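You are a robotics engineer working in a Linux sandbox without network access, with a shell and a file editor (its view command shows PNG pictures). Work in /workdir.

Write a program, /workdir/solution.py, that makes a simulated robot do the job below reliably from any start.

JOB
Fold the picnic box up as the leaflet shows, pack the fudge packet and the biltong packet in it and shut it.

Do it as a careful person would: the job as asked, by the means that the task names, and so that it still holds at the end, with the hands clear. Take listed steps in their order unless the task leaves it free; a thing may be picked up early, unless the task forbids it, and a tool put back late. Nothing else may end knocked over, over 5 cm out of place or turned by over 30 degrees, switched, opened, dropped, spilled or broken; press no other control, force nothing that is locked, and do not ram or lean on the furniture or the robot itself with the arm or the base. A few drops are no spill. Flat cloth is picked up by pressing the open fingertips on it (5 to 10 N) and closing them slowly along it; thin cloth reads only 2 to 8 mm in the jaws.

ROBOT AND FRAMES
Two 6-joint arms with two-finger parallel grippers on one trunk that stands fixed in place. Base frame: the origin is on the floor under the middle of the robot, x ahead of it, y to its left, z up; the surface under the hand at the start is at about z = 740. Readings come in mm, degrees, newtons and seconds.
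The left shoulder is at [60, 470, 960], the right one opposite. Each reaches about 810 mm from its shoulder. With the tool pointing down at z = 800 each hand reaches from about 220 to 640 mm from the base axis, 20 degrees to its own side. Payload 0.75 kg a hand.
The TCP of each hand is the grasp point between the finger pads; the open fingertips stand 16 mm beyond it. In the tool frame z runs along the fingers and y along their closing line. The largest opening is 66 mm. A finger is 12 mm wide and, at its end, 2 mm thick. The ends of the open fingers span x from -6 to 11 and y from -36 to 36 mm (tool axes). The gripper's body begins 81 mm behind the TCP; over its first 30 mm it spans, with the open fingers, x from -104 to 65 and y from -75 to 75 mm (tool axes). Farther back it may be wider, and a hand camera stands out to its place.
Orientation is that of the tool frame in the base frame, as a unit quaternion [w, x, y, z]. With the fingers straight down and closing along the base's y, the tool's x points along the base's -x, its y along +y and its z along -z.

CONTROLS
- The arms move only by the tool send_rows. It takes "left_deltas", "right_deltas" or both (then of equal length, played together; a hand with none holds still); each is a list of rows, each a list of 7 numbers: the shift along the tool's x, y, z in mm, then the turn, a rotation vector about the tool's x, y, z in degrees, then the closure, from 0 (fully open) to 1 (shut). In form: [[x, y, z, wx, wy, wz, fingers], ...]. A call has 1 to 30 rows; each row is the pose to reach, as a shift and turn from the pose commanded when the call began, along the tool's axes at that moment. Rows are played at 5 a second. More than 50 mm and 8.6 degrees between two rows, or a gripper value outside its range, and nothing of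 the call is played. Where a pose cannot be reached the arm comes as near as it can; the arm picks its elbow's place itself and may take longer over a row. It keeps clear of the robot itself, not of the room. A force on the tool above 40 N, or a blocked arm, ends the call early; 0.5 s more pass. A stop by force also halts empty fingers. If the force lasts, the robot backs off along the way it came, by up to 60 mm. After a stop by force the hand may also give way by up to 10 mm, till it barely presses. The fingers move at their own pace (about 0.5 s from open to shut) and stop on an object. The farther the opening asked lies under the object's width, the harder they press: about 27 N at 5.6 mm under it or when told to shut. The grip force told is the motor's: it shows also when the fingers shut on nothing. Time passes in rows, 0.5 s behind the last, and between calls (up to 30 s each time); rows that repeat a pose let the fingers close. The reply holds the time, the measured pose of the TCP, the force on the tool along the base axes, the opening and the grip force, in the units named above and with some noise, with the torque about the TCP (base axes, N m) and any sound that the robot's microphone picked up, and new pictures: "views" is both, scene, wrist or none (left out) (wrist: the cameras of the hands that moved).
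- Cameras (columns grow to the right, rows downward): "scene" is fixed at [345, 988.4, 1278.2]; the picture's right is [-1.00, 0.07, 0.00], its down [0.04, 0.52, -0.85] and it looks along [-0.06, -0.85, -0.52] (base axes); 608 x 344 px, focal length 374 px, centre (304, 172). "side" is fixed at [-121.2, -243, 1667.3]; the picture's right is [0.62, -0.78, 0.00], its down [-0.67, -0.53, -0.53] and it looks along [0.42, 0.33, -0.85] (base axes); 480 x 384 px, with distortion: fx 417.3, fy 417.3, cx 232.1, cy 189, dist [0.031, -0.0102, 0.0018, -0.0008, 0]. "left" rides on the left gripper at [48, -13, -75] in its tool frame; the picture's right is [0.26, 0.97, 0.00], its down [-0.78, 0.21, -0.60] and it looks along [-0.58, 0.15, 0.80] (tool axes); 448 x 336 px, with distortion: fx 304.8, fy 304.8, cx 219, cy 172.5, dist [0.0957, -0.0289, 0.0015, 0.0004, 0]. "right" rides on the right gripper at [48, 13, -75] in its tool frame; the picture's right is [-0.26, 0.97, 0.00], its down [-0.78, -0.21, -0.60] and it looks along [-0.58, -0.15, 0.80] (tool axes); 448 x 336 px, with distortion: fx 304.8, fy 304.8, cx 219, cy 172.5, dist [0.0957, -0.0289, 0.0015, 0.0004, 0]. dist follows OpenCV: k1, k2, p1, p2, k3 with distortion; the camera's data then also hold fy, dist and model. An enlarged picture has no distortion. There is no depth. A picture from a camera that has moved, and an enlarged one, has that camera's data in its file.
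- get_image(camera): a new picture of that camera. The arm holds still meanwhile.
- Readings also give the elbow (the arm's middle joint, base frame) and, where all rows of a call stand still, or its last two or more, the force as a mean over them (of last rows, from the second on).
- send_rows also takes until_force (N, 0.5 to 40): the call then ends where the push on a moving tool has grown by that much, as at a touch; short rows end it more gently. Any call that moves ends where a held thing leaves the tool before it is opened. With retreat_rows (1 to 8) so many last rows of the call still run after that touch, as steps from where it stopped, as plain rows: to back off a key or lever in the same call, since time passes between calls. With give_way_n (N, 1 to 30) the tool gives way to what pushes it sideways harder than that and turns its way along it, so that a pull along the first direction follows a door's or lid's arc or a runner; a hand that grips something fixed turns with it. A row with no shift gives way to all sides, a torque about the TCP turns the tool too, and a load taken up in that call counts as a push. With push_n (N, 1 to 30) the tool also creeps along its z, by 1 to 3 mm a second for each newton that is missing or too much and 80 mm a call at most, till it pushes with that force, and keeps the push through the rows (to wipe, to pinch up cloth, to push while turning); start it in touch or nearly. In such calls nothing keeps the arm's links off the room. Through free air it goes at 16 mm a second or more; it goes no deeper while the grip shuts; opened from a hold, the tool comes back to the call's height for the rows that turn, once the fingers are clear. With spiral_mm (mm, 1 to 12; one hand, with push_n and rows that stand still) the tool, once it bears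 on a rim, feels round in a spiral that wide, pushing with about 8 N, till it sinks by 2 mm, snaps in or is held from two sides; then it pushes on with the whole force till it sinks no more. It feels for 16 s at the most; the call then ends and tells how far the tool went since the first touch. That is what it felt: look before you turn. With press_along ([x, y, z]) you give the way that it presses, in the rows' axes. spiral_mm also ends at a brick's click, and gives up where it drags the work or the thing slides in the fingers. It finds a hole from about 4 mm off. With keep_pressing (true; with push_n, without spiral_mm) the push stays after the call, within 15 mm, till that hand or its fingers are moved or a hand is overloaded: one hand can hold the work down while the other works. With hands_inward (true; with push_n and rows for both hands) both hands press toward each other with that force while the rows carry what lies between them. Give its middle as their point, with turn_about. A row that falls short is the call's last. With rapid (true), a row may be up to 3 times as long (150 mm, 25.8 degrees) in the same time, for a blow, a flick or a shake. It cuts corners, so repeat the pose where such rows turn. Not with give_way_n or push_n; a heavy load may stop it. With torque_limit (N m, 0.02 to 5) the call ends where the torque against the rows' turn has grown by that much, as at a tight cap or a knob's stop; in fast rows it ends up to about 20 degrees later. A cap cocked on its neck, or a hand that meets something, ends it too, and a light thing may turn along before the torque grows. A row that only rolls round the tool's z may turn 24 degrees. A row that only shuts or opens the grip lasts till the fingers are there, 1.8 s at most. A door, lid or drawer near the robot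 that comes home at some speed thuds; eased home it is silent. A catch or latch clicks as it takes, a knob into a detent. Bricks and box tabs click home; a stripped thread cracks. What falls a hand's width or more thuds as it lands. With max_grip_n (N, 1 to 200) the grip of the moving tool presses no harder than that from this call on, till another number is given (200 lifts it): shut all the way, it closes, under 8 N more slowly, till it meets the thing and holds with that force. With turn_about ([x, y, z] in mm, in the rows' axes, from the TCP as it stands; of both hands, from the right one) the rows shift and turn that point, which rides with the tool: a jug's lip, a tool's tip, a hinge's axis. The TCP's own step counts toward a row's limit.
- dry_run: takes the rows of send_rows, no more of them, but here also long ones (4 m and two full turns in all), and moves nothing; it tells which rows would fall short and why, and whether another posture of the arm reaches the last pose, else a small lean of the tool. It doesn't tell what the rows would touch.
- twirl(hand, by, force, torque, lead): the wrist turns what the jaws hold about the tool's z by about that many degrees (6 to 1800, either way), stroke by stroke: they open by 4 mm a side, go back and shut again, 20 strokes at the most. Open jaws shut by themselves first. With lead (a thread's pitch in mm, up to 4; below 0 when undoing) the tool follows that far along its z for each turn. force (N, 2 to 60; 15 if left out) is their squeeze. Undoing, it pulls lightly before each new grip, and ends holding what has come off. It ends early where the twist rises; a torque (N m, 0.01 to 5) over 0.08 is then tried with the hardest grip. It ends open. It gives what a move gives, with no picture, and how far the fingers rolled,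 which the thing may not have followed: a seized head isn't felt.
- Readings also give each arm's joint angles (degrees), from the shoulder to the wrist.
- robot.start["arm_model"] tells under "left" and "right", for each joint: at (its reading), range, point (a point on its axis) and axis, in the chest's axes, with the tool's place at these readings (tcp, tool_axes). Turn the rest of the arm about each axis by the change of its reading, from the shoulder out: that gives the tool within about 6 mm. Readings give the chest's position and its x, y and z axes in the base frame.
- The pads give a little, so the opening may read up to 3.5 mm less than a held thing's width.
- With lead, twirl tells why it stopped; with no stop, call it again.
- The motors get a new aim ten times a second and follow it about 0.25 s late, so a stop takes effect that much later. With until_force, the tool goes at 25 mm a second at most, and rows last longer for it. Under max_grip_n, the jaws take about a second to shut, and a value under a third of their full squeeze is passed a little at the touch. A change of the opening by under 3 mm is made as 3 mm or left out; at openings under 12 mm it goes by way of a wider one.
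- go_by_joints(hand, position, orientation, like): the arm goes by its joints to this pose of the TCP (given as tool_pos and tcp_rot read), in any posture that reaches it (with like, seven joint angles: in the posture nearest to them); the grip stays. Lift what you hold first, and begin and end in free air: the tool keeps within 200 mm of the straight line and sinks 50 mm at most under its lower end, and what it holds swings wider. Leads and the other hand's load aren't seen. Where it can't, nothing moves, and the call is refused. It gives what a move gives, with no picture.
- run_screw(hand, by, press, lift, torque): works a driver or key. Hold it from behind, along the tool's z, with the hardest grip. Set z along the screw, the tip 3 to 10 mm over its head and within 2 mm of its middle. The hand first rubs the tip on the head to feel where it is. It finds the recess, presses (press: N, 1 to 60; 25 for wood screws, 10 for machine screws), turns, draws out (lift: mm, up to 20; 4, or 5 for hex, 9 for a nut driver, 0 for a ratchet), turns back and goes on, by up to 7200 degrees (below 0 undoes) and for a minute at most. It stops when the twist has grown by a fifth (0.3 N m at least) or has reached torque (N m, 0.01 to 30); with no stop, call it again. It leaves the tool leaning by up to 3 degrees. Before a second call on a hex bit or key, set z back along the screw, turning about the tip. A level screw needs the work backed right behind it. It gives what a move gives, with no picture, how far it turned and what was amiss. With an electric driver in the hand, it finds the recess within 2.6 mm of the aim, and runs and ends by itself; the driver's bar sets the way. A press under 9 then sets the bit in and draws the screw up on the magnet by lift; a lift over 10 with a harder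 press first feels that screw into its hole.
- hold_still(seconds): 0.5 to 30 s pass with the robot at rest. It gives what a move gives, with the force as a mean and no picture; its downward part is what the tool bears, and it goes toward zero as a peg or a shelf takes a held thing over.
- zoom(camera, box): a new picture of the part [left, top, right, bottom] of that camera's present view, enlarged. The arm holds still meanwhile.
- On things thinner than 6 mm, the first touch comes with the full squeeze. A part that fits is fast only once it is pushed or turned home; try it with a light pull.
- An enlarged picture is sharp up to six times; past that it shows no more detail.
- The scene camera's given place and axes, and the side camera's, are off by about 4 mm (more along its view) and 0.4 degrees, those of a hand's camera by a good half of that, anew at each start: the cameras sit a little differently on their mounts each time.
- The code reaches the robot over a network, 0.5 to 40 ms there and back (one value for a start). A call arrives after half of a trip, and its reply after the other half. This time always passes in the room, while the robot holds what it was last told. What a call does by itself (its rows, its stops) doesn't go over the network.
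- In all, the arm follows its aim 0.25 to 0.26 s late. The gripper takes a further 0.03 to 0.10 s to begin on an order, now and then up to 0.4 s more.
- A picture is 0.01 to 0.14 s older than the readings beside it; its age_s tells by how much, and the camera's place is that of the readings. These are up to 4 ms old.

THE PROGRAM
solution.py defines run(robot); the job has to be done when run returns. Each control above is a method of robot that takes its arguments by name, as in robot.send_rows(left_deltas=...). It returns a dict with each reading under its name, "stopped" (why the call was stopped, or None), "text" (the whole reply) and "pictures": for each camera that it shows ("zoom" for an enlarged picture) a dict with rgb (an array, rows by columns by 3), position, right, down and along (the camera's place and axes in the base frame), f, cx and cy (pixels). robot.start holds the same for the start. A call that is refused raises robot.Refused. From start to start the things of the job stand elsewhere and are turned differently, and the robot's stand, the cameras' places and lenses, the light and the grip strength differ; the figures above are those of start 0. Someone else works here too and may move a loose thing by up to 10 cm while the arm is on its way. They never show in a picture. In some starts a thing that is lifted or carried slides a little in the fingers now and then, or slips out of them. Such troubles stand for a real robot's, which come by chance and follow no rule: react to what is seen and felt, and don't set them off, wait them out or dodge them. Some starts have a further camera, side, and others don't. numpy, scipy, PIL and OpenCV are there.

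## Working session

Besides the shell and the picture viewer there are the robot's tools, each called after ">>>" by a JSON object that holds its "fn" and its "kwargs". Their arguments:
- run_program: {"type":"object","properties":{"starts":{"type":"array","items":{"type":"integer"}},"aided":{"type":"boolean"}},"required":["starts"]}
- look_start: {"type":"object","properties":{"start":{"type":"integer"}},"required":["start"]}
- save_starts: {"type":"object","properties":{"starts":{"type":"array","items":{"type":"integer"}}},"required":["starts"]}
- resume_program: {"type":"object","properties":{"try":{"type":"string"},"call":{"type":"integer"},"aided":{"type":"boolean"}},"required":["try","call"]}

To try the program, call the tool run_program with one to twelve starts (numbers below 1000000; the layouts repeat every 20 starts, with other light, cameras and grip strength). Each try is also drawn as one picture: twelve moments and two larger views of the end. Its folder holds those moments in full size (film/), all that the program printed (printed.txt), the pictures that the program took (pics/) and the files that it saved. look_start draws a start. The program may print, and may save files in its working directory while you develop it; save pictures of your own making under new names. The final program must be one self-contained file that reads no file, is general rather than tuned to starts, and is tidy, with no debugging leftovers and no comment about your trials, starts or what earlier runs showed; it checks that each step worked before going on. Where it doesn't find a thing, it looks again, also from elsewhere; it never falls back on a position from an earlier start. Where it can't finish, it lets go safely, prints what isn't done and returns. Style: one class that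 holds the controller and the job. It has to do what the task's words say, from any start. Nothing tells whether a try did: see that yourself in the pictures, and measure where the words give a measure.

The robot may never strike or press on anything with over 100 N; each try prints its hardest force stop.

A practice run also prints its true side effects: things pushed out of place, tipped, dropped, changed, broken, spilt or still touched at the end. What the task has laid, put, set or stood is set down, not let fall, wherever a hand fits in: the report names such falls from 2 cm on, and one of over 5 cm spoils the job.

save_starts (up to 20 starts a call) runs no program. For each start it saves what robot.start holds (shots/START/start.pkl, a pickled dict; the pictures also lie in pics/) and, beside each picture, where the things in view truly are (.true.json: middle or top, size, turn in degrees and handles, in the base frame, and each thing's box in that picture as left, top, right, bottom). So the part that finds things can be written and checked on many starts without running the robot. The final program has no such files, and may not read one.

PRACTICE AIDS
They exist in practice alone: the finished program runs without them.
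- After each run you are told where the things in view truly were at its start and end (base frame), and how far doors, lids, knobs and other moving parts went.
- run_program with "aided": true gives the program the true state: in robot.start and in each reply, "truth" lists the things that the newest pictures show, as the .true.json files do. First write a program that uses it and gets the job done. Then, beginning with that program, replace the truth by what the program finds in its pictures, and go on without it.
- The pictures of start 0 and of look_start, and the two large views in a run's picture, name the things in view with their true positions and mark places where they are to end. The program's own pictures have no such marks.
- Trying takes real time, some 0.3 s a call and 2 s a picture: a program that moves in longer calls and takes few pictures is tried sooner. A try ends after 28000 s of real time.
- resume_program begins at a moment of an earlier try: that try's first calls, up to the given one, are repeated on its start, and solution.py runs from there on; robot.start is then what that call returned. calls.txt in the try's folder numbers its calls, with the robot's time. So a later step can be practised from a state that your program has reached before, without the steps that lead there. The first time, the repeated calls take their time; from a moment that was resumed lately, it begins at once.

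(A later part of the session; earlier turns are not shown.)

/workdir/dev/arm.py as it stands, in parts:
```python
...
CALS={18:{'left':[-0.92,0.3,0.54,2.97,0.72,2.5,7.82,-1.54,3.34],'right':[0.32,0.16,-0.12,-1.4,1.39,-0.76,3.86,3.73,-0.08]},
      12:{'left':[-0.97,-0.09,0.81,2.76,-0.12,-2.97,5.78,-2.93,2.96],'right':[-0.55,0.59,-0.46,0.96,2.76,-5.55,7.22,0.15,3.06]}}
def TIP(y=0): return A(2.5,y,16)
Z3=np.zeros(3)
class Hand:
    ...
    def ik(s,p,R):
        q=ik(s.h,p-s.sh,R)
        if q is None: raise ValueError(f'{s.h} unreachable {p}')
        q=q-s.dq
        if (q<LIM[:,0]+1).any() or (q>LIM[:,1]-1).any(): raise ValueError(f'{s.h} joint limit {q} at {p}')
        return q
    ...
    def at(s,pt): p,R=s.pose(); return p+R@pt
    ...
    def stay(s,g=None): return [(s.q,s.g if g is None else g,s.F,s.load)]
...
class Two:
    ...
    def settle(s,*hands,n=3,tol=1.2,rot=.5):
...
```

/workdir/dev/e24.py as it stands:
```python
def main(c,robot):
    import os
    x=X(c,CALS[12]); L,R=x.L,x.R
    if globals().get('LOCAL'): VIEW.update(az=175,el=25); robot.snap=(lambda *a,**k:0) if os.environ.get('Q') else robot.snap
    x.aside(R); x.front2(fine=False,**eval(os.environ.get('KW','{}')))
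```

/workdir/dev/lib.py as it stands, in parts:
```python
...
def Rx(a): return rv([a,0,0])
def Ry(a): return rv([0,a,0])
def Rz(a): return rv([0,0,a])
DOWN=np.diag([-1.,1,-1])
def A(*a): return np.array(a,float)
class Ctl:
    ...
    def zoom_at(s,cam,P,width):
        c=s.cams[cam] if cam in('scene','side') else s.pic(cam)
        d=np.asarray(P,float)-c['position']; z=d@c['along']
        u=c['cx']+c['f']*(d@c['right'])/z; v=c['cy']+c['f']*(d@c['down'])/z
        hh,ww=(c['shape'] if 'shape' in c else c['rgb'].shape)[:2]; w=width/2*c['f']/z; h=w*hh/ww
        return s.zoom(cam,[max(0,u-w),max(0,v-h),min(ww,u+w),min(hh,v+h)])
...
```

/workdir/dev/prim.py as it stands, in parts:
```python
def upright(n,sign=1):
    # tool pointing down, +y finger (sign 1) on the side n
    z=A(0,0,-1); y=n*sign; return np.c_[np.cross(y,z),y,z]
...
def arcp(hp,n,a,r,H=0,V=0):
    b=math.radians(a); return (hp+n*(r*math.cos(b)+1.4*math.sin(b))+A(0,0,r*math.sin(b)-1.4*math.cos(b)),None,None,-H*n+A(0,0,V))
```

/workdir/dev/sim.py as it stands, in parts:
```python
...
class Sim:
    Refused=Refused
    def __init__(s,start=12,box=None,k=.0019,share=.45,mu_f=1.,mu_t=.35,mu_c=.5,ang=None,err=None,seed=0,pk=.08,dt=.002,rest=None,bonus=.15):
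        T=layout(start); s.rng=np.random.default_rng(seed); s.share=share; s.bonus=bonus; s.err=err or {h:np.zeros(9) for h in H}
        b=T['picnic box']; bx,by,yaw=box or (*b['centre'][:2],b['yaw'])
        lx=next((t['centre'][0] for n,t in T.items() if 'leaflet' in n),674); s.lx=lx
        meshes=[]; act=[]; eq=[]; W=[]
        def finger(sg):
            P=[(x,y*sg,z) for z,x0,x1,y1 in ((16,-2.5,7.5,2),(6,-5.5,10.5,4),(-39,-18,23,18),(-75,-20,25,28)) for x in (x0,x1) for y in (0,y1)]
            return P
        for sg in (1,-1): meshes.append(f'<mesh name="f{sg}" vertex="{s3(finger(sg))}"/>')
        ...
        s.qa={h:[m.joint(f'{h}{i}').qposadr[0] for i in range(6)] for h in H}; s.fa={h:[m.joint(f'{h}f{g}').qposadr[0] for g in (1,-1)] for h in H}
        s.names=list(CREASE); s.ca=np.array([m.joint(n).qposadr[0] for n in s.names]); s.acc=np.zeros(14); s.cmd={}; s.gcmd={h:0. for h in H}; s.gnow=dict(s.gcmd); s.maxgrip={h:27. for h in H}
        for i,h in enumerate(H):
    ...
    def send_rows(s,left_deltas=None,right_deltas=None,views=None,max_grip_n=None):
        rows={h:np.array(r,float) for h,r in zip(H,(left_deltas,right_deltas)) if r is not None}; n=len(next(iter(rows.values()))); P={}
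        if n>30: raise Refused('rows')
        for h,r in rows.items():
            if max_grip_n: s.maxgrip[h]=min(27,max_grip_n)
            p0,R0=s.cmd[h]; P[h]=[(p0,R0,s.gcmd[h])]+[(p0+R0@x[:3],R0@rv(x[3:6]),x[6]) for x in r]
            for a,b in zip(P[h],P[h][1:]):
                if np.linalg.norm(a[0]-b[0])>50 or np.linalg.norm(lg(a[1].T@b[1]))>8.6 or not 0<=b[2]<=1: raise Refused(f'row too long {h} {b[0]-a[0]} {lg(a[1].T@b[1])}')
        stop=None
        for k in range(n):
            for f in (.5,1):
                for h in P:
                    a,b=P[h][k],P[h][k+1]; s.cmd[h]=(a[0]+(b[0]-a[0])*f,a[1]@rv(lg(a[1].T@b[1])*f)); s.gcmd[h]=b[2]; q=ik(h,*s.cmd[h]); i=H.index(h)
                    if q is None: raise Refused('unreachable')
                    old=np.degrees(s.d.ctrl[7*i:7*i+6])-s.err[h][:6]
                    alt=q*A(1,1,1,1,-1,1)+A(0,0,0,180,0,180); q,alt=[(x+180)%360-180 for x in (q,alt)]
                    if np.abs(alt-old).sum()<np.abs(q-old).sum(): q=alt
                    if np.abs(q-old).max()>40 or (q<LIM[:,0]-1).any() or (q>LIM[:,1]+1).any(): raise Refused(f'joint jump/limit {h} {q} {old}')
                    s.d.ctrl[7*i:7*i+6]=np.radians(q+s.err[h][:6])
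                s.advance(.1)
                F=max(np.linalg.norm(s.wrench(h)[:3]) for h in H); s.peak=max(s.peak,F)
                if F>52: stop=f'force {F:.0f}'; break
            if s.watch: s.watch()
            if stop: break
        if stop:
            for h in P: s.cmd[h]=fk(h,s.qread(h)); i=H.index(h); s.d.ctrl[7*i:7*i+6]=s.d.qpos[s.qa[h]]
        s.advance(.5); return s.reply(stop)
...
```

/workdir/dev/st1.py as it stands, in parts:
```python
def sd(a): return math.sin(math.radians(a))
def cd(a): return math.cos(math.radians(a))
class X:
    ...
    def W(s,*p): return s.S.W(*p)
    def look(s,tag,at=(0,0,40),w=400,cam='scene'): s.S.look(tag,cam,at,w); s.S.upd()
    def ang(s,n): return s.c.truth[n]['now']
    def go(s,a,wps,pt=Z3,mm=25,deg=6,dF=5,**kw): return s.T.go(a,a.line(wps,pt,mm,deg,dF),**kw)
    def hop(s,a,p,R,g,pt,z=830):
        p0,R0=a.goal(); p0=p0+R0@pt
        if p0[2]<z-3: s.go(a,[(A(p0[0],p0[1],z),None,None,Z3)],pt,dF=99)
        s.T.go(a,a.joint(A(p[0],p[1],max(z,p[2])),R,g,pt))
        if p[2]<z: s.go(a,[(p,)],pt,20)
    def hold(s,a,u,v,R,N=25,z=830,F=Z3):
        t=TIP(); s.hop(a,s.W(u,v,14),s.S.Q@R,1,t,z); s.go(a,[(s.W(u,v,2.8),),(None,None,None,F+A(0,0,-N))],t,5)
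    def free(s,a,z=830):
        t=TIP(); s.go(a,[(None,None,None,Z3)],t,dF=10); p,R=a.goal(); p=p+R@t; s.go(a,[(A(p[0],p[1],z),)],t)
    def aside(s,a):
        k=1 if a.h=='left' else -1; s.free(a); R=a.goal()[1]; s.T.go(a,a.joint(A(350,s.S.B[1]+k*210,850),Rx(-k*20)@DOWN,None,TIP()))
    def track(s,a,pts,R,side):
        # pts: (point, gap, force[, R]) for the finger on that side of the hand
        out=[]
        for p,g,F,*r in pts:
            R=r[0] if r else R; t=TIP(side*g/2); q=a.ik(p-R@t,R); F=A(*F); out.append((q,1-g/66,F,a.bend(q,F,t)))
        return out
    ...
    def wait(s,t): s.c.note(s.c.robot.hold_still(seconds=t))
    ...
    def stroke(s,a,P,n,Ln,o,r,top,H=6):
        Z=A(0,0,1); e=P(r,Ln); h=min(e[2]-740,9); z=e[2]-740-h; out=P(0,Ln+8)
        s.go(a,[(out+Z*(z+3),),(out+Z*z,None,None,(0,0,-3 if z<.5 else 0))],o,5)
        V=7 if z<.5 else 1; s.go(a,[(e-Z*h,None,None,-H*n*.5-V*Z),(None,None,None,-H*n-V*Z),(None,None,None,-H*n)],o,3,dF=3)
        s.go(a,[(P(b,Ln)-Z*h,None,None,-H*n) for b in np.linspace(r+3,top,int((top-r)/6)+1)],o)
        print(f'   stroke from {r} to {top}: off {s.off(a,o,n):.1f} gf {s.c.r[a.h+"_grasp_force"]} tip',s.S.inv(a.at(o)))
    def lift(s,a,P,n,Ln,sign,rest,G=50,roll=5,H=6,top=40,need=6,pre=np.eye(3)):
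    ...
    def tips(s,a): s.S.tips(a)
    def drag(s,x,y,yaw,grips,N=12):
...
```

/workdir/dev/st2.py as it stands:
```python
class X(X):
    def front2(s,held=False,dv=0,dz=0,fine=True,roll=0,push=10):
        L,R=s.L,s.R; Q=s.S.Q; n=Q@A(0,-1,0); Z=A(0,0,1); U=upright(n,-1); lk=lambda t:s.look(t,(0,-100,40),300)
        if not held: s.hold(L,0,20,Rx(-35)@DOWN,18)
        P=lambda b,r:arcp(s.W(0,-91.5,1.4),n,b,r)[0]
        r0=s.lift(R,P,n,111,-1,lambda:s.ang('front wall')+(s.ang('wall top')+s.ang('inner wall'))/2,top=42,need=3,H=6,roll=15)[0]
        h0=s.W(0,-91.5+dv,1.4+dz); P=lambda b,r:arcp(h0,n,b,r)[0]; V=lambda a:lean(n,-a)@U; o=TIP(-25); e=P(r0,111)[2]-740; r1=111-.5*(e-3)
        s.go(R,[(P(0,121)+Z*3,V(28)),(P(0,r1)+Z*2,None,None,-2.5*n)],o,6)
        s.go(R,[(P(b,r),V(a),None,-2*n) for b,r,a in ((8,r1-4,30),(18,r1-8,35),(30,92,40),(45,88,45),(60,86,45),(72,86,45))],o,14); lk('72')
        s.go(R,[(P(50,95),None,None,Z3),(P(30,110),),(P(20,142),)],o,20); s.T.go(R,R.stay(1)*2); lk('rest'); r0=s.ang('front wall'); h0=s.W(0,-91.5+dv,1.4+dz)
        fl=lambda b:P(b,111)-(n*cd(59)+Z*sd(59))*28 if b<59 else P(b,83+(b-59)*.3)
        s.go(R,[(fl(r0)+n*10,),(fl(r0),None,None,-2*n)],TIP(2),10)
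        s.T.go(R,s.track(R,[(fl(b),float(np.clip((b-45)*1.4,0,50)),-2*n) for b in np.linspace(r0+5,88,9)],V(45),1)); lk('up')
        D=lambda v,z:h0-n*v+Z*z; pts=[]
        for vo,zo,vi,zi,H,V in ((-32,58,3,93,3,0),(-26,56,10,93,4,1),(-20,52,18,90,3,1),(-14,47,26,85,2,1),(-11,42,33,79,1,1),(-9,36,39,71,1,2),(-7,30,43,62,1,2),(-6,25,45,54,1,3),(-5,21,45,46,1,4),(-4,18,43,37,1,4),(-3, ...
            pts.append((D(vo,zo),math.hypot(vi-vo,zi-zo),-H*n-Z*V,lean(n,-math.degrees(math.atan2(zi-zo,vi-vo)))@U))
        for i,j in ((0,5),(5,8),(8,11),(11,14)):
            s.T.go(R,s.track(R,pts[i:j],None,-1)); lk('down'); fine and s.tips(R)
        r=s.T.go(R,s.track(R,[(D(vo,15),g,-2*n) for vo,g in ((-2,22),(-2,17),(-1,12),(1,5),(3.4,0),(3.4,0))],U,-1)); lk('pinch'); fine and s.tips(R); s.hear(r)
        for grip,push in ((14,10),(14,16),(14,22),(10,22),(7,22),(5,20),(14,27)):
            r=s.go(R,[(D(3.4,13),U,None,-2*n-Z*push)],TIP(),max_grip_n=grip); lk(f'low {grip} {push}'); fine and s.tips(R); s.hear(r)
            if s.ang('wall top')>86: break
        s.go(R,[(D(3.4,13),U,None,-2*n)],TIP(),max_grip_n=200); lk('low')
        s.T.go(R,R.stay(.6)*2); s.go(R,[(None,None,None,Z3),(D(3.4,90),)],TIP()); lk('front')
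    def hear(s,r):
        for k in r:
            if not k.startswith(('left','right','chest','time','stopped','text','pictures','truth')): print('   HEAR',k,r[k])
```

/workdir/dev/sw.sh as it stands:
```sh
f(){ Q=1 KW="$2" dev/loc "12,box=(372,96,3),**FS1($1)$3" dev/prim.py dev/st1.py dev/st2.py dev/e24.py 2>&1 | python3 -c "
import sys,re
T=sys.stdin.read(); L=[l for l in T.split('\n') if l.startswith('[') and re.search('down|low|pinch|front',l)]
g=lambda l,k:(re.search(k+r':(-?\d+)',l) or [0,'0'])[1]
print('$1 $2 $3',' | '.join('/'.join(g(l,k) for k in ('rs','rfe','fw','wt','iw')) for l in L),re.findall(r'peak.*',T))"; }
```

```bash
cd /workdir; grep -h "over\|rest\|flat" runs/0{26,27,28,29,30,31,32}_*/out.txt | cut -c1-150; cat dev/e15.py | head -30 | cut -c1-220
```

```text
[51] over 133 0 t=73.5 rs:136 rfe:-2 rbe:-2 [365.0, 110.0, 741.0] 8.0 0
[53] rest t=75.2 rs:68 rfe:-1 rbe:-1 [365.0, 110.0, 741.0] 8.0 0
[57] over 133 4 t=82.0 rs:137 rfe:-6 rbe:-6 [365.0, 110.0, 741.0] 8.0 0
[59] rest t=83.8 rs:79 rfe:-1 rbe:-1 [365.0, 110.0, 741.0] 8.0 0
[63] over 133 12 t=98.5 rs:140 rfe:-12 rbe:-12 [365.0, 109.0, 741.0] 8.0 0
[65] rest t=100.3 rs:84 [365.0, 109.0, 741.0] 8.0 0
[69] over 150 4 t=107.7 rs:155 rfe:-60 rbe:-60 [365.0, 110.0, 741.0] 8.0 0
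[71] rest t=109.5 rs:90 rfe:-27 rbe:-27 [365.0, 110.0, 741.0] 8.0 0
[32] over 145 10 t=54.2 rs:146 rfe:-26 rbe:-26 [374.0, 100.0, 741.0] 4.0 0
[40] rest t=64.7 rs:86 rbe:-11 [375.0, 100.0, 742.0] 4.0 0
[57] over 145 10 t=100.5 ls:147 lfe:-28 rs:86 rfe:-11 lbe:-28 rbe:-11 [372.0, 98.0, 741.0] 4.0 0
[65] rest t=111.0 ls:87 rs:86 rfe:-11 lbe:-13 rbe:-11 [373.0, 98.0, 742.0] 4.0 0
[75] flat t=133.2 ls:87 lfe:-13 rs:89 rfe:-11 lbe:-13 rbe:172 [373.0, 98.0, 741.0] 4.0 0
[85] flat t=156.8 ls:87 lfe:-13 rs:79 rfe:-11 lbe:172 rbe:98 [372.0, 97.0, 741.0] 4.0 0
[104] flat t=191.5 ls:80 lfe:-13 rs:85 rfe:172 lbe:102 rbe:98 [373.0, 96.0, 741.0] 4.0 0
[114] flat t=210.5 ls:91 lfe:172 rs:78 rfe:98 lbe:102 rbe:98 [373.0, 96.0, 741.0] 4.0 0
def main(c,robot):
    T=Two(c,CALS[12]); L,R=T.L,T.R; S=Scene(c,T); W=S.W; Q=S.Q; t=TIP()
    def look(at,name):
        def lk(g):
            S.look(g,at=at,w=260); print('      gap',c.r['left_finger_gap'],'gf',c.r['left_grasp_force'],'tips',*[S.inv(L.at(TIP(k*c.r['left_finger_gap']/2))) for k in (1,-1)],'F',c.force('left'))
        return lk
    lk=look((90,50,30),'right side'); hp=W(86.5,55,1.4); n=Q@A(1,0,0)
    pinch(T,L,hp,n,53.2,1,0,lk=lk,steps=[15,30,45]); lk('off'); S.upd(); W=S.W; Q=S.Q; hp=W(86.5,65,1.4); n=Q@A(1,0,0)
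    s=c.truth['right side']['now']
    if s<10: pinch(T,L,hp,n,53.2,1,0,rest=s,lk=lk,steps=[30,45]); lk('off'); s=c.truth['right side']['now']
    G=56; o=TIP(G/2)
    T.run(L.line([(W(146,65,50),upright(n),1-G/66)],o),R.joint(W(10,-25,50),Q@Rx(42)@DOWN,1,t))
    T.run(L.line([(W(146,65,5),)],o,10),R.line([(W(10,-25,3),)],t,8)); T.run(R=R.line([(None,None,None,(0,0,-28))],t))
    T.run(L.line([(W(86.5+53*math.cos(math.radians(s)),65,5),None,None,-6*n)],o,3,dF=3)); lk('edge')
    z=53*math.sin(math.radians(s))-5
    def edge(a,H): p=arcp(hp,n,a,53.2,H); p[0][2]-=z; return p
    T.run(L.line([edge(a,6) for a in range(int(s)+5,66,6)],o)); lk(65)
    T.run(L.line([edge(78,5),edge(90,5)],o)); lk(90)
    T.run(L.line([arcp(hp,n,a,40,5) for a in (100,110)],o)); lk(110)
    T.run(L.line([arcp(hp,n,120,40,5,-3),arcp(hp,n,132,40,5,-5)],o)); lk(132)
    T.run(L.line([arcp(hp,n,a,40,0) for a in (120,105,90)],o)); lk('back 90')
    T.run(L.line([(W(135,65,40),),(W(135,65,100),)],o,15)); lk('released'); S.upd(); W=S.W; Q=S.Q
    # drag
    p0=R.goal()[0]+R.goal()[1]@t
    for d in (10,20,30,45,60):
        T.run(R=R.line([(p0+A(-d*.3,-d*.6,0),)],t,5)); print('drag',d,R.at(t)-p0,c.force('right'))
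    T.run(R=R.line([(R.at(t),None,None,(0,0,-25))],t,8)); T.run(R=R.line([(None,None,None,Z3)],t)); T.run(R=R.line([(R.at(t)+A(0,0,30),)],t))
    lk('dragged'); S.upd(); W=S.W; Q=S.Q
    lk=look((0,290,20),'lid flap'); hp=W(0,318.1,1.4); n=Q@A(0,1,0)
    pinch(T,L,hp,n,43.4,1,0,lk=lk,steps=[20,45]); lk('off'); s=c.truth['lid flap']['now']
```

```bash
cd /workdir; cat > dev/e25.py <<'E'
def main(c,robot):
    x=X(c,CALS[12]); s=x; L,R=x.L,x.R; Z=A(0,0,1)
    if globals().get('LOCAL'): VIEW.update(az=175,el=25); x.aside(R); x.front2(fine=False,stop=True)
    lk=lambda t:s.look(t,(-50,-88,40),200); Q=s.S.Q; n=Q@A(0,-1,0); U=upright(n,-1); t=TIP(); D=s.W(0,-88.1,16.4)
    lk('start'); s.go(L,[(None,None,None,Z3),(s.W(-10,20,40),)],t,dF=10); RL=Q@Rz(25)@Rx(-48)@DOWN
    s.go(L,[(s.W(-30,-30,62),RL)],t); c.zoom_at('left',s.W(-48,-84,3),60); c.zoom_at('left',s.W(-70,-88,53),50)
    s.go(L,[(s.W(-70,-88,66),)],t); s.T.settle(L); lk('above'); s.tips(L)
    for F in (8,16,24,24):
        r=s.go(L,[(s.W(-70,-88,56),None,None,-F*Z)],t,4); s.wait(1); lk(f'press {F}'); s.tips(L); s.hear(r)
    for k in range(4):
        if s.ang('wall top')>84: break
        r=s.go(R,[(D+n*d,U,None,n*d*3) for d in (2,-2,2,-2,0)],t); lk('wiggle'); s.hear(r)
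    for g in (8,12,9):
        r=s.T.go(R,R.stay(1-g/66)*5); lk(f'gap {g}'); s.tips(R); s.hear(r)
    s.T.go(R,R.stay(.6)*2); lk('open'); s.go(R,[(None,None,None,Z3),(D+Z*75,)],t); s.go(L,[(None,None,None,Z3),(s.W(-50,-30,80),)],t,dF=10); lk('free'); c.zoom_at('left',s.W(-48,-84,3),60); s.wait(5); lk('free')
E
python3 - <<'E'
s=open('/workdir/dev/st2.py').read()
s=s.replace("roll=0,push=10)","stop=False)").replace("        for grip,push in","        if stop: return\n        for grip,push in")
open('/workdir/dev/st2.py','w').write(s)
E
dev/loc "12,box=(372,96,3),mu_c=.8,**FS1(86,98)" dev/prim.py dev/st1.py dev/st2.py dev/e25.py 2>&1 | cut -c1-200 | tail -32
```

```text
Traceback (most recent call last):
  File "<string>", line 9, in go
  File "<string>", line 33, in line
  File "<string>", line 17, in ik
ValueError: left joint limit [ -61.6   27.9  117.3 -179.1   13.2   89.3] at [303.4  18.1 816.7]
   stroke from -0.0 to 42: off -9.0 gf 1.1 tip [  -1.7 -165.9   80.7]
[13] lift t=20.48 rs:86 ls:86 rbe:95 lbe:95 rfe:98 lfe:98 fw:13 wt:1 iw:1 [372.1, 97.0, 741.3] 3.1 0
[16] 72 t=25.08 rs:86 ls:86 rbe:95 lbe:95 rfe:98 lfe:98 fw:70 wt:4 iw:3 [372.0, 97.2, 741.3] 3.2 0
[19] rest t=27.68 rs:86 ls:86 rbe:95 lbe:95 rfe:98 lfe:98 fw:31 wt:1 iw:1 [372.0, 97.2, 741.3] 3.2 0
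[22] up t=31.88 rs:86 ls:86 rbe:95 lbe:95 rfe:98 lfe:98 fw:87 wt:4 iw:3 [371.9, 97.4, 741.3] 3.2 0
[24] down t=33.38 rs:86 ls:86 rbe:95 lbe:95 rfe:98 lfe:98 fw:91 wt:42 iw:9 [371.9, 97.4, 741.3] 3.2 0
[26] down t=34.48 rs:86 ls:86 rbe:95 lbe:95 rfe:98 lfe:98 fw:91 wt:72 iw:15 [371.9, 97.5, 741.3] 3.2 0
[28] down t=35.58 rs:87 ls:87 rbe:95 lbe:95 rfe:94 lfe:94 fw:91 wt:72 iw:54 [371.9, 97.5, 741.3] 3.3 0
[30] down t=36.68 rs:88 ls:88 rbe:95 lbe:95 rfe:92 lfe:92 fw:90 wt:74 iw:78 [372.0, 97.7, 741.3] 3.3 0
[32] pinch t=38.38 rs:90 ls:90 rbe:95 lbe:95 rfe:90 lfe:90 fw:89 wt:94 iw:86 [371.9, 98.1, 741.4] 3.1 0
[33] start t=38.38 rs:90 ls:90 rbe:95 lbe:95 rfe:90 lfe:90 fw:89 wt:94 iw:86 [371.9, 98.1, 741.4] 3.1 0
7.8s real, 41s sim, peak 34 {}
near {}
```

```bash
cd /workdir; for p in "0 48" "5 45"; do set -- $p; sed "s/Rz(25)@Rx(-48)/Rz($1)@Rx(-$2)/" dev/e25.py > /tmp/e$1.py; (dev/loc "12,box=(372,96,3),mu_c=.8,**FS1(86,98)" dev/prim.py dev/st1.py dev/st2.py /tmp/e$1.py 2>&1 | cut -c1-250 | grep "Error\|peak\|near\|press" ) & done; wait
```

```text
[45] press 8 t=46.88 rs:89 ls:89 rbe:95 lbe:95 rfe:90 lfe:90 fw:91 wt:81 iw:100 [396.7, 66.3, 741.5] 4.9 0
[48] press 16 t=49.58 rs:89 ls:89 rbe:95 lbe:95 rfe:90 lfe:90 fw:91 wt:84 iw:98 [414.2, 57.2, 741.4] 2.0 0
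[51] press 24 t=51.88 rs:89 ls:89 rbe:95 lbe:95 rfe:90 lfe:90 fw:91 wt:88 iw:93 [422.6, 49.8, 741.4] 0.6 0
[54] press 24 t=53.98 rs:89 ls:89 rbe:95 lbe:95 rfe:90 lfe:90 fw:91 wt:87 iw:95 [428.6, 45.1, 741.4] -0.4 0
16.2s real, 68s sim, peak 42 {'left finger-1|right rail': 20.7, 'left rail|right rail': 43.2}
near {'left finger-1|right rail': (0, 64), 'left rail|right rail': (0, 67), 'left rail|left side': (1, 63), 'left rail|left back ear': (4, 63)}
[45] press 8 t=47.08 rs:90 ls:90 rbe:95 lbe:95 rfe:90 lfe:90 fw:90 wt:93 iw:88 [377.6, 78.7, 741.4] 7.2 0
[48] press 16 t=48.98 rs:90 ls:90 rbe:95 lbe:95 rfe:90 lfe:90 fw:91 wt:92 iw:88 [379.4, 79.4, 741.4] 6.0 0
[51] press 24 t=50.88 rs:90 ls:90 rbe:95 lbe:95 rfe:90 lfe:90 fw:91 wt:91 iw:90 [380.5, 82.5, 741.4] 4.1 0
[54] press 24 t=52.78 rs:89 ls:89 rbe:95 lbe:95 rfe:90 lfe:90 fw:90 wt:90 iw:91 [375.4, 87.1, 741.3] 4.2 0
17.6s real, 66s sim, peak 34 {'left finger-1|right rail': 21.6, 'left mount|right rail': 30.8}
near {'left finger-1|right rail': (0, 43), 'left rail|right rail': (8, 43), 'left mount|right rail': (0, 64), 'left finger-1|right cam': (4, 43), 'left rail|right wrist': (8, 43), 'left rail|left side': (4, 53)}
```

```bash
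cd /workdir; sed -i 's/rest=None,bonus=.15):/rest=None,bonus=.15,grip=27):/; s/s.maxgrip={h:27. for h in H}/s.grip=grip; s.maxgrip={h:grip for h in H}/; s/min(27,max_grip_n)/min(s.grip,max_grip_n)/' dev/sim.py; . dev/sw.sh; i=0; for p in ",mu_f=.8,mu_c=.8,grip=18" ",mu_f=.8,mu_c=1,grip=18" ",mu_f=1,mu_c=1.2,grip=15" ",mu_f=.8,mu_c=.6,grip=15"; do f 86,98 "{}" $p & if (( ++i % 2 == 0 )); then wait; fi; done; wait
```

```text
86,98 {} ,mu_f=.8,mu_c=1,grip=18 85/98/91/41/9 | 86/98/91/72/16 | 87/94/90/70/56 | 88/92/90/73/80 | 88/90/89/74/107 | 89/90/89/84/96 | 89/90/89/92/89 | 90/90/89/94/86 | 89/90/89/91/88 ['peak 33 {}']
86,98 {} ,mu_f=.8,mu_c=.8,grip=18 85/98/91/41/9 | 86/98/91/72/15 | 87/94/90/70/56 | 88/92/90/73/80 | 89/90/89/90/91 | 89/90/89/91/89 | 90/90/89/92/88 | 89/90/89/90/89 ['peak 33 {}']
86,98 {} ,mu_f=.8,mu_c=.6,grip=15 85/98/91/41/9 | 87/98/91/74/13 | 88/93/90/80/45 | 89/92/90/81/71 | 89/90/90/85/95 | 90/90/89/92/88 | 90/90/89/92/88 | 89/90/89/90/90 ['peak 33 {}']
86,98 {} ,mu_f=1,mu_c=1.2,grip=15 86/98/91/42/9 | 86/98/91/72/16 | 87/94/90/70/56 | 88/92/90/73/79 | 88/90/89/74/100 | 88/90/89/73/101 | 88/90/89/73/102 | 88/90/89/73/103 | 88/90/90/72/104 | 88/90/90/72/105 | 88/90/89/72/105 | 88/90/90/72/107 | 89/90/90/83/97 | 89/90/89/82/98 ['peak 34 {}']
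```

```bash
cd /workdir; cat > dev/st3.py <<'E'
class X(X):
    def side(s,k,top=160,t=9):
        name='right side' if k>0 else 'left side'; L,R=s.L,s.R; Q=s.S.Q; n=Q@A(k,0,0)
        s.hold(R,-60*k,0,Rx(35)@DOWN if k>0 else Rz(-15)@Rx(42)@Rz(15)@DOWN,20,F=3*n); hp=lambda:s.W(86.5*k,42,1.4); P=lambda b,r:arcp(hp(),n,b,r)[0]; N=lambda b:-n*sd(b)+A(0,0,cd(b))
        r,o,Rh=s.lift(L,P,n,53.2,-k,lambda:s.ang(name),G=58 if k>0 else 66,roll=4 if k>0 else 2); s.stroke(L,P,n,53.2,o,r,60)
        s.T.go(L,s.track(L,[(P(b,r),g,-H*n) for g,b,r,H in ((50,72,45,5),(42,85,42,4),(34,100,42,4),(26,112,42,4))]+[(P(b,43),20,F*N(b)) for b,F in ((122,4.5),(133,5),(139,6),(145,8),(150,10),(top-5,11))],Rh,-k))
        F=11; o=TIP(-k*10)
        for i in range(3):
            e=(L.at(o)-P(top,43))@A(0,0,1); print('   high by',round(e,1)); s.look('deep',(60*k,0,40),300); s.tips(L)
            if e<.7: break
            F=min(F+e*1.5,20); s.go(L,[(P(top,43),None,None,F*N(top))],o)
        s.wait(t); s.look(f'over {top} {t}',(60*k,0,40),300)
        s.T.go(L,s.track(L,[(P(b,43),g,F*N(b)) for b,g,F in ((148,20,6),(135,22,3),(120,26,1),(105,34,0),(92,42,0),(80,48,0))],Rh,-k))
        s.go(L,[(P(80,43)+A(0,0,40),)],TIP(-k*24)); s.aside(L); s.free(R); s.look('rest',(60*k,0,40),300)
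    def ear(s,a,ku,kv,tilt=20):
        name=f"{'right' if ku>0 else 'left'} {'back' if kv>0 else 'front'} ear"; Q=s.S.Q; sign=-ku*kv
        R=Q@Rx(-kv*tilt)@upright(A(ku,0,0),sign); R0=Q@Rx(-kv*tilt)@Ry(5*ku)@upright(A(ku,0,0),sign); P=lambda u,v,z:s.W(u*ku,v*kv,z); o=TIP(sign*27.5)
        s.hop(a,P(128,120,62),R0,1-55/66,o); s.go(a,[(P(128,120,15),)],o,12); o=TIP(sign*22.5)
        s.go(a,[(P(112,122,15),None,1-45/66),(P(88,126,15),),(P(75,122,15),),(P(64,113,16),),(P(57,100,18),R),(P(55,84,22),)],o,9)
        s.T.go(a,s.track(a,[(P(55,84,22),g,Z3) for g in (34,23,13,13)],R,sign)+s.track(a,[(P(u,v,24),g,Z3) for u,v,g in ((45,92,13),(48,100,13),(50,104,26),(51,105,40),(52,105,54),(52,105,66),(52,103,66),(51,97,66),(49,88,66),(48,78,66),(48,66,66),(50,54,66))],R,-sign))
        s.T.go(a,[(a.ik(P(85,54,24)-R@TIP(),R),g,Z3,np.zeros(6)) for g in (.2,.4,.6,.8,1,1,1)]); s.wait(1); s.look('flat',(70*ku,90*kv,30),260); print('   gap',s.c.r[a.h+'_finger_gap'],s.c.r[a.h+'_grasp_force'])
        s.T.go(a,s.track(a,[(P(88,54,z),g,Z3) for g,z in ((14,24),(22,24),(30,28),(38,34),(44,44),(44,58),(44,74),(44,90))],R,sign)); s.look(name)
    def nudge(s,a,k,v=30,tilt=-15):
        n=s.S.Q@A(k,0,0); sg=1; R=s.S.Q@Rx(tilt)@upright(A(1,0,0),sg); o=TIP(sg*k*20)
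        s.hop(a,s.W(106*k,v,42),R,1-40/66,o); s.go(a,[(s.W(86*k,v,42),None,None,-n)],o,5); s.look('pushed'); s.go(a,[(s.W(98*k,v,45),None,None,Z3),(s.W(98*k,v,90),)],o,15); s.look('nudge')
    def ears(s):
        L,R=s.L,s.R
        s.hold(L,0,20,Rx(-32)@DOWN,18); s.ear(R,1,-1,32); s.ear(R,-1,-1,20); s.aside(R); s.aside(L)
        s.hold(R,0,-20,Rx(32)@DOWN,18); s.ear(L,1,1); s.ear(L,-1,1); s.nudge(L,-1,50); s.nudge(L,1,50); s.aside(L); s.aside(R)
E
cat > dev/e26.py <<'E'
def main(c,robot):
    x=X(c,CALS[12]); L,R=x.L,x.R
    x.drag(372,95,3,[(L,0,120,Rx(-15)@DOWN),(R,0,-125,Rx(25)@DOWN)]); x.aside(L)
    x.side(1); x.side(-1); x.ears(); x.front2(); x.aside(R); x.free(L); x.look('end')
E
python3 - <<'E'
s=open('/workdir/dev/st2.py').read()
s=s.replace("((14,10),(14,16),(14,22),(10,22),(7,22),(5,20),(14,27))","((14,12),(14,22),(14,26))").replace("(1,5),(3.4,0),(3.4,0))","(0,7.5),(0,7.5),(0,7.5))")
open('/workdir/dev/st2.py','w').write(s)
E
dev/loc "12,mu_c=.9,mu_f=.9,grip=22" dev/prim.py dev/st1.py dev/st2.py dev/st3.py dev/e26.py 2>&1 | cut -c1-170 | grep -v "^    "
```

```text
   drag 0 33.134665899249555 [array([357.4, 243.2, 743.1]), array([392.8,  -0.2, 743.3])]
   drag 1 0.9014597950043592 [array([364.8, 216.2, 743.2]), array([379.4, -30.4, 743.3])]
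[9] dragged t=12.08  [372.3, 96.4, 741.4] 3.4 0
   stroke from 0.0 to 40: off -1.7 gf 2.2 tip [126.5  42.8  36.3]
[23] lift t=32.38 rs:17 [372.5, 96.4, 741.4] 3.4 0
   stroke from 16.9 to 60: off -7.0 gf 1.3 tip [107.3  39.3  39. ]
   high by 7.9
[28] deep t=39.58 rs:148 rbe:-17 rfe:-14 [372.4, 96.4, 741.3] 3.5 0
   high by -5.7
[30] deep t=40.48 rs:168 rbe:-90 rfe:-90 [372.3, 96.4, 741.3] 3.5 0
[32] over 160 9 t=49.48 rs:171 rbe:-89 rfe:-90 [371.8, 96.5, 741.3] 3.7 0
[40] rest t=59.98 rs:98 rbe:-35 rfe:-35 [372.0, 96.4, 741.4] 3.7 0
   stroke from 0.0 to 40: off -2.8 gf 2.7 tip [-125.4   43.3   36.8]
[50] lift t=76.28 rs:98 ls:17 rbe:-35 rfe:-35 [372.2, 97.0, 741.4] 3.6 0
   stroke from 17.2 to 60: off -9.6 gf 1.2 tip [-104.7   41.4   41.5]
   high by 9.0
[55] deep t=83.48 rs:98 ls:147 rbe:-35 lbe:-14 rfe:-35 lfe:-13 [372.4, 97.0, 741.3] 3.5 0
   high by -3.6
[57] deep t=84.38 rs:98 ls:165 rbe:-35 lbe:-90 rfe:-35 lfe:-88 [372.5, 97.1, 741.3] 3.5 0
[59] over 160 9 t=93.38 rs:98 ls:167 rbe:-35 lbe:-90 rfe:-35 lfe:-90 [372.8, 97.3, 741.3] 3.4 0
[67] rest t=103.48 rs:98 ls:96 rbe:-35 lbe:-35 rfe:-35 lfe:-35 [372.7, 97.4, 741.4] 3.4 0
[78] flat t=123.98 rs:89 ls:96 rbe:-35 lbe:-35 rfe:-22 lfe:-35 [370.1, 96.8, 741.3] 2.1 0
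   gap 2.6 12.3
[80] right front ear t=126.08 rs:90 ls:96 rbe:-35 lbe:-35 rfe:-23 lfe:-35 [370.1, 96.8, 741.3] 2.1 0
[88] flat t=139.88 rs:90 ls:89 rbe:-35 lbe:-35 rfe:-23 lfe:-21 [377.7, 104.0, 741.3] 2.8 0
   gap 2.6 12.3
[90] left front ear t=141.98 rs:90 ls:89 rbe:-35 lbe:-35 rfe:-23 lfe:-22 [377.7, 104.0, 741.3] 2.8 0
[107] flat t=171.48 rs:90 ls:89 rbe:173 lbe:-35 rfe:-23 lfe:-22 [377.6, 104.1, 741.4] 2.8 0
   gap 6.5 22.0
[109] right back ear t=173.58 rs:90 ls:89 rbe:89 lbe:-35 rfe:-23 lfe:-22 [377.6, 104.1, 741.4] 2.8 0
[117] flat t=187.18 rs:90 ls:90 rbe:89 lbe:173 rfe:-23 lfe:-22 [377.5, 104.1, 741.4] 2.8 0
   gap 6.3 22.0
[119] left back ear t=189.28 rs:90 ls:90 rbe:89 lbe:89 rfe:-23 lfe:-22 [377.5, 104.1, 741.4] 2.8 0
[123] pushed t=198.38 rs:90 ls:92 rbe:89 lbe:89 rfe:-23 lfe:-22 [377.5, 104.1, 741.4] 2.8 0
[125] nudge t=199.68 rs:90 ls:90 rbe:89 lbe:89 rfe:-23 lfe:-22 [377.5, 104.1, 741.4] 2.8 0
[129] pushed t=203.98 rs:92 ls:90 rbe:89 lbe:89 rfe:-23 lfe:-22 [377.5, 104.1, 741.4] 2.8 0
[131] nudge t=205.28 rs:90 ls:90 rbe:89 lbe:89 rfe:-23 lfe:-22 [377.5, 104.1, 741.4] 2.8 0
   stroke from -0.0 to 42: off -8.0 gf 1.3 tip [  -0.9 -167.    79.1]
[147] lift t=229.58 rs:90 ls:90 rbe:89 lbe:89 rfe:-29 lfe:-29 fw:12 wt:1 iw:1 [377.6, 105.1, 741.3] 2.9 0
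[150] 72 t=234.18 rs:90 ls:90 rbe:89 lbe:89 rfe:-47 lfe:-47 fw:69 wt:4 iw:4 [377.5, 105.3, 741.3] 3.0 0
[153] rest t=236.78 rs:90 ls:90 rbe:89 lbe:89 rfe:-36 lfe:-36 fw:30 wt:1 iw:1 [377.5, 105.4, 741.3] 3.0 0
[156] up t=240.98 rs:90 ls:89 rbe:89 lbe:89 rfe:-57 lfe:-57 fw:85 wt:6 iw:4 [377.5, 105.5, 741.3] 3.0 0
[158] down t=242.48 rs:86 ls:86 rbe:89 lbe:89 rfe:-61 lfe:-61 fw:91 wt:41 iw:9 [377.4, 105.6, 741.3] 3.0 0
[160] down t=243.58 rs:86 ls:86 rbe:89 lbe:89 rfe:-60 lfe:-60 fw:91 wt:80 iw:10 [377.4, 105.6, 741.3] 3.0 0
[162] down t=244.68 rs:86 ls:86 rbe:89 lbe:89 rfe:-61 lfe:-61 fw:92 wt:108 iw:11 [377.4, 105.7, 741.3] 3.0 0
[164] down t=245.78 rs:86 ls:86 rbe:89 lbe:89 rfe:-61 lfe:-61 fw:92 wt:132 iw:13 [377.6, 106.0, 741.3] 3.1 0
[166] pinch t=247.48 rs:86 ls:86 rbe:89 lbe:89 rfe:-59 lfe:-59 fw:88 wt:139 iw:12 [377.5, 106.1, 741.3] 3.0 0
[168] low 14 12 t=248.58 rs:86 ls:86 rbe:89 lbe:89 rfe:-59 lfe:-59 fw:88 wt:139 iw:12 [377.5, 106.1, 741.3] 3.0 0
[170] low t=249.68 rs:86 ls:86 rbe:89 lbe:89 rfe:-59 lfe:-59 fw:88 wt:139 iw:12 [377.5, 106.2, 741.3] 3.0 0
[173] front t=252.08 rs:87 ls:87 rbe:89 lbe:89 rfe:-38 lfe:-38 fw:50 wt:77 iw:1 [377.4, 106.2, 741.3] 3.0 0
[179] end t=257.38 rs:87 ls:87 rbe:89 lbe:89 rfe:-38 lfe:-38 fw:49 wt:77 iw:1 [377.4, 106.2, 741.4] 3.0 0
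65.3s real, 257s sim, peak 41 {}
near {'left rail|right rail': (11, 29), 'right rail|right side': (8, 43), 'right rail|right front ear': (9, 43)}
```

```bash
cd /workdir; python3 - <<'E'
s=open('/workdir/dev/st3.py').read()
s=s.replace("top=160,t=9","top=164,t=4").replace("(150,10),(top-5,11))","(150,11),(155,14),(160,16))").replace("F=11; o=","F=16; o=").replace("min(F+e*1.5,20)","min(F+3,25)").replace("if e<.7","if e<2")
s=s.replace("(92,42,0),(80,48,0))],Rh,-k))\n        s.go(L,[(P(80,43)+A(0,0,40),)],TIP(-k*24))","(92,42,0),(80,44,0))],Rh,-k))\n        s.go(L,[(s.W(88*k,42,44),),(s.W(80*k,42,48),),(s.W(80*k,42,85),)],TIP(k*22),9)")
open('/workdir/dev/st3.py','w').write(s)
E
dev/loc "12,mu_c=.9,mu_f=.9,grip=22" dev/prim.py dev/st1.py dev/st2.py dev/st3.py dev/e26.py 2>&1 | cut -c1-170 | grep -v "^    "
```

```text
   drag 0 33.134665899249555 [array([357.4, 243.2, 743.1]), array([392.8,  -0.2, 743.3])]
   drag 1 0.9014597950043592 [array([364.8, 216.2, 743.2]), array([379.4, -30.4, 743.3])]
[9] dragged t=12.08  [372.3, 96.4, 741.4] 3.4 0
   stroke from 0.0 to 40: off -1.7 gf 2.2 tip [126.5  42.8  36.3]
[23] lift t=32.38 rs:17 [372.5, 96.4, 741.4] 3.4 0
   stroke from 16.9 to 60: off -7.0 gf 1.3 tip [107.3  39.3  39. ]
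   high by -1.0
[28] deep t=39.78 rs:166 rbe:-90 rfe:-88 [372.4, 96.4, 741.3] 3.5 0
[30] over 164 4 t=43.78 rs:167 rbe:-90 rfe:-90 [372.2, 96.4, 741.3] 3.6 0
[38] rest t=56.08 rs:88 rbe:-35 rfe:-35 [372.4, 96.3, 741.4] 3.6 0
   stroke from 0.0 to 40: off -2.8 gf 2.7 tip [-125.4   43.3   36.8]
[48] lift t=72.38 rs:88 ls:17 rbe:-35 rfe:-35 [372.7, 96.9, 741.4] 3.5 0
   stroke from 17.2 to 60: off -9.7 gf 1.2 tip [-104.7   41.4   41.4]
   high by 0.7
[53] deep t=79.78 rs:88 ls:164 rbe:-35 lbe:-88 rfe:-35 lfe:-85 [372.9, 97.0, 741.3] 3.4 0
[55] over 164 4 t=83.78 rs:88 ls:164 rbe:-35 lbe:-90 rfe:-35 lfe:-86 [372.9, 97.0, 741.3] 3.3 0
[63] rest t=95.68 rs:88 ls:89 rbe:-35 lbe:-35 rfe:-35 lfe:-35 [372.8, 97.1, 741.4] 3.4 0
[74] flat t=116.18 rs:90 ls:89 rbe:-35 lbe:-35 rfe:173 lfe:-35 [372.7, 97.4, 741.3] 3.4 0
   gap 6.4 22.0
[76] right front ear t=118.28 rs:86 ls:89 rbe:-35 lbe:-35 rfe:89 lfe:-35 [372.7, 97.4, 741.3] 3.5 0
[84] flat t=132.08 rs:86 ls:90 rbe:-35 lbe:-35 rfe:89 lfe:173 [372.7, 97.8, 741.3] 3.6 0
   gap 6.3 22.0
[86] left front ear t=134.18 rs:86 ls:87 rbe:-35 lbe:-35 rfe:89 lfe:89 [372.7, 97.9, 741.3] 3.6 0
[103] flat t=163.68 rs:90 ls:87 rbe:173 lbe:-35 rfe:89 lfe:89 [372.6, 98.1, 741.4] 3.6 0
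   gap 6.5 22.0
[105] right back ear t=165.78 rs:87 ls:87 rbe:89 lbe:-35 rfe:89 lfe:89 [372.6, 98.1, 741.4] 3.6 0
[113] flat t=179.38 rs:87 ls:90 rbe:89 lbe:173 rfe:89 lfe:89 [372.6, 98.1, 741.4] 3.6 0
   gap 6.3 22.0
[115] left back ear t=181.48 rs:87 ls:87 rbe:89 lbe:89 rfe:89 lfe:89 [372.6, 98.1, 741.4] 3.6 0
[119] pushed t=190.38 rs:87 ls:92 rbe:89 lbe:89 rfe:89 lfe:89 [372.6, 98.1, 741.4] 3.6 0
[121] nudge t=191.68 rs:87 ls:89 rbe:89 lbe:89 rfe:89 lfe:89 [372.6, 98.1, 741.4] 3.6 0
[125] pushed t=195.98 rs:92 ls:89 rbe:89 lbe:89 rfe:89 lfe:89 [372.6, 98.1, 741.4] 3.6 0
[127] nudge t=197.28 rs:89 ls:89 rbe:89 lbe:89 rfe:89 lfe:89 [372.6, 98.1, 741.4] 3.6 0
   stroke from -0.0 to 42: off -8.3 gf 1.2 tip [  -0.8 -166.6   79.8]
[143] lift t=221.58 rs:89 ls:89 rbe:89 lbe:89 rfe:89 lfe:89 fw:12 wt:1 iw:1 [372.7, 99.1, 741.3] 3.7 0
[146] 72 t=226.18 rs:89 ls:89 rbe:89 lbe:89 rfe:89 lfe:89 fw:70 wt:4 iw:3 [372.6, 99.2, 741.3] 3.8 0
[149] rest t=228.78 rs:89 ls:89 rbe:89 lbe:89 rfe:89 lfe:89 fw:31 wt:1 iw:1 [372.6, 99.3, 741.3] 3.8 0
[152] up t=232.78 rs:89 ls:89 rbe:89 lbe:89 rfe:89 lfe:89 fw:87 wt:4 iw:3 [372.5, 99.4, 741.3] 3.8 0
[154] down t=234.28 rs:89 ls:89 rbe:89 lbe:89 rfe:90 lfe:90 fw:91 wt:43 iw:9 [372.5, 99.5, 741.3] 3.8 0
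[156] down t=235.38 rs:89 ls:89 rbe:89 lbe:89 rfe:90 lfe:90 fw:90 wt:81 iw:10 [372.5, 99.5, 741.3] 3.8 0
[158] down t=236.48 rs:90 ls:90 rbe:89 lbe:89 rfe:90 lfe:90 fw:91 wt:98 iw:23 [372.5, 99.6, 741.3] 3.8 0
[160] down t=237.58 rs:90 ls:90 rbe:89 lbe:89 rfe:90 lfe:90 fw:90 wt:96 iw:54 [372.6, 99.9, 741.3] 3.9 0
[162] pinch t=239.28 rs:89 ls:89 rbe:89 lbe:89 rfe:90 lfe:90 fw:89 wt:78 iw:91 [372.6, 99.9, 741.3] 3.9 0
[164] low 14 12 t=240.38 rs:89 ls:89 rbe:89 lbe:89 rfe:90 lfe:90 fw:89 wt:78 iw:93 [372.6, 100.0, 741.3] 3.9 0
[166] low 14 22 t=241.28 rs:89 ls:89 rbe:89 lbe:89 rfe:90 lfe:90 fw:89 wt:77 iw:94 [372.6, 100.0, 741.3] 3.9 0
[168] low 14 26 t=241.98 rs:89 ls:89 rbe:89 lbe:89 rfe:90 lfe:90 fw:89 wt:77 iw:95 [372.6, 100.0, 741.3] 3.9 0
[170] low t=243.68 rs:89 ls:89 rbe:89 lbe:89 rfe:90 lfe:90 fw:90 wt:72 iw:107 [372.6, 100.1, 741.3] 3.8 0
[173] front t=246.08 rs:89 ls:89 rbe:89 lbe:89 rfe:90 lfe:90 fw:89 wt:72 iw:106 [372.6, 100.1, 741.3] 3.9 0
[179] end t=251.38 rs:89 ls:89 rbe:89 lbe:89 rfe:90 lfe:90 fw:89 wt:72 iw:104 [372.5, 100.2, 741.4] 3.9 0
55.2s real, 251s sim, peak 35 {}
near {'left rail|right rail': (11, 27)}
```

```bash
cd /workdir; python3 - <<'E'
s=open('/workdir/dev/st2.py').read()
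i=s.index("        r=s.T.go(R,s.track(R,[(D(vo,15),g,-2*n)"); j=s.index("; lk('pinch')")
s=s[:i]+"        r=s.T.go(R,s.track(R,[(D(vo,z),g,-2*n+Z*f) for vo,z,g,f in ((-2,15,22,2),(-2,16,17,up),(-1,17,12,up),(0,17,7.5,up),(0,17,7.5,up),(0,17,7.5,up))],U,-1))"+s[j:]
s=s.replace("stop=False)","stop=False,up=6)").replace("for grip,push in ((14,12),(14,22),(14,26))","for grip,push in ((200,12),(200,22),(200,26))")
open('/workdir/dev/st2.py','w').write(s)
E
. dev/sw.sh; i=0; for p in ",mu_f=.9,mu_c=.9,grip=22" ",mu_f=.8,mu_c=1,grip=18" ",mu_f=1.2,mu_c=.7,grip=20" ",mu_f=.8,mu_c=.8,grip=20"; do for u in 6 12; do f 89.5,92,86 "{'up':$u}" $p & done; wait; done
```

```text
  File "<string>", line 5
    print('89.5,92,86 {'up':12} ,mu_f=.9,mu_c=.9,grip=22',' | '.join('/'.join(g(l,k) for k in ('rs','rfe','fw','wt','iw')) for l in L),re.findall(r'peak.*',T))
          ^^^^^^^^^^^^^^^^
SyntaxError: invalid syntax. Perhaps you forgot a comma?
  File "<string>", line 5
    print('89.5,92,86 {'up':6} ,mu_f=.9,mu_c=.9,grip=22',' | '.join('/'.join(g(l,k) for k in ('rs','rfe','fw','wt','iw')) for l in L),re.findall(r'peak.*',T))
          ^^^^^^^^^^^^^^^^
SyntaxError: invalid syntax. Perhaps you forgot a comma?
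  File "<string>", line 5
    print('89.5,92,86 {'up':12} ,mu_f=.8,mu_c=1,grip=18',' | '.join('/'.join(g(l,k) for k in ('rs','rfe','fw','wt','iw')) for l in L),re.findall(r'peak.*',T))
          ^^^^^^^^^^^^^^^^
SyntaxError: invalid syntax. Perhaps you forgot a comma?
  File "<string>", line 5
    print('89.5,92,86 {'up':6} ,mu_f=.8,mu_c=1,grip=18',' | '.join('/'.join(g(l,k) for k in ('rs','rfe','fw','wt','iw')) for l in L),re.findall(r'peak.*',T))
          ^^^^^^^^^^^^^^^^
SyntaxError: invalid syntax. Perhaps you forgot a comma?
  File "<string>", line 5
    print('89.5,92,86 {'up':12} ,mu_f=1.2,mu_c=.7,grip=20',' | '.join('/'.join(g(l,k) for k in ('rs','rfe','fw','wt','iw')) for l in L),re.findall(r'peak.*',T))
          ^^^^^^^^^^^^^^^^
SyntaxError: invalid syntax. Perhaps you forgot a comma?
  File "<string>", line 5
    print('89.5,92,86 {'up':6} ,mu_f=1.2,mu_c=.7,grip=20',' | '.join('/'.join(g(l,k) for k in ('rs','rfe','fw','wt','iw')) for l in L),re.findall(r'peak.*',T))
          ^^^^^^^^^^^^^^^^
SyntaxError: invalid syntax. Perhaps you forgot a comma?
  File "<string>", line 5
    print('89.5,92,86 {'up':6} ,mu_f=.8,mu_c=.8,grip=20',' | '.join('/'.join(g(l,k) for k in ('rs','rfe','fw','wt','iw')) for l in L),re.findall(r'peak.*',T))
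          ^^^^^^^^^^^^^^^^
SyntaxError: invalid syntax. Perhaps you forgot a comma?
  File "<string>", line 5
    print('89.5,92,86 {'up':12} ,mu_f=.8,mu_c=.8,grip=20',' | '.join('/'.join(g(l,k) for k in ('rs','rfe','fw','wt','iw')) for l in L),re.findall(r'peak.*',T))
          ^^^^^^^^^^^^^^^^
SyntaxError: invalid syntax. Perhaps you forgot a comma?
```

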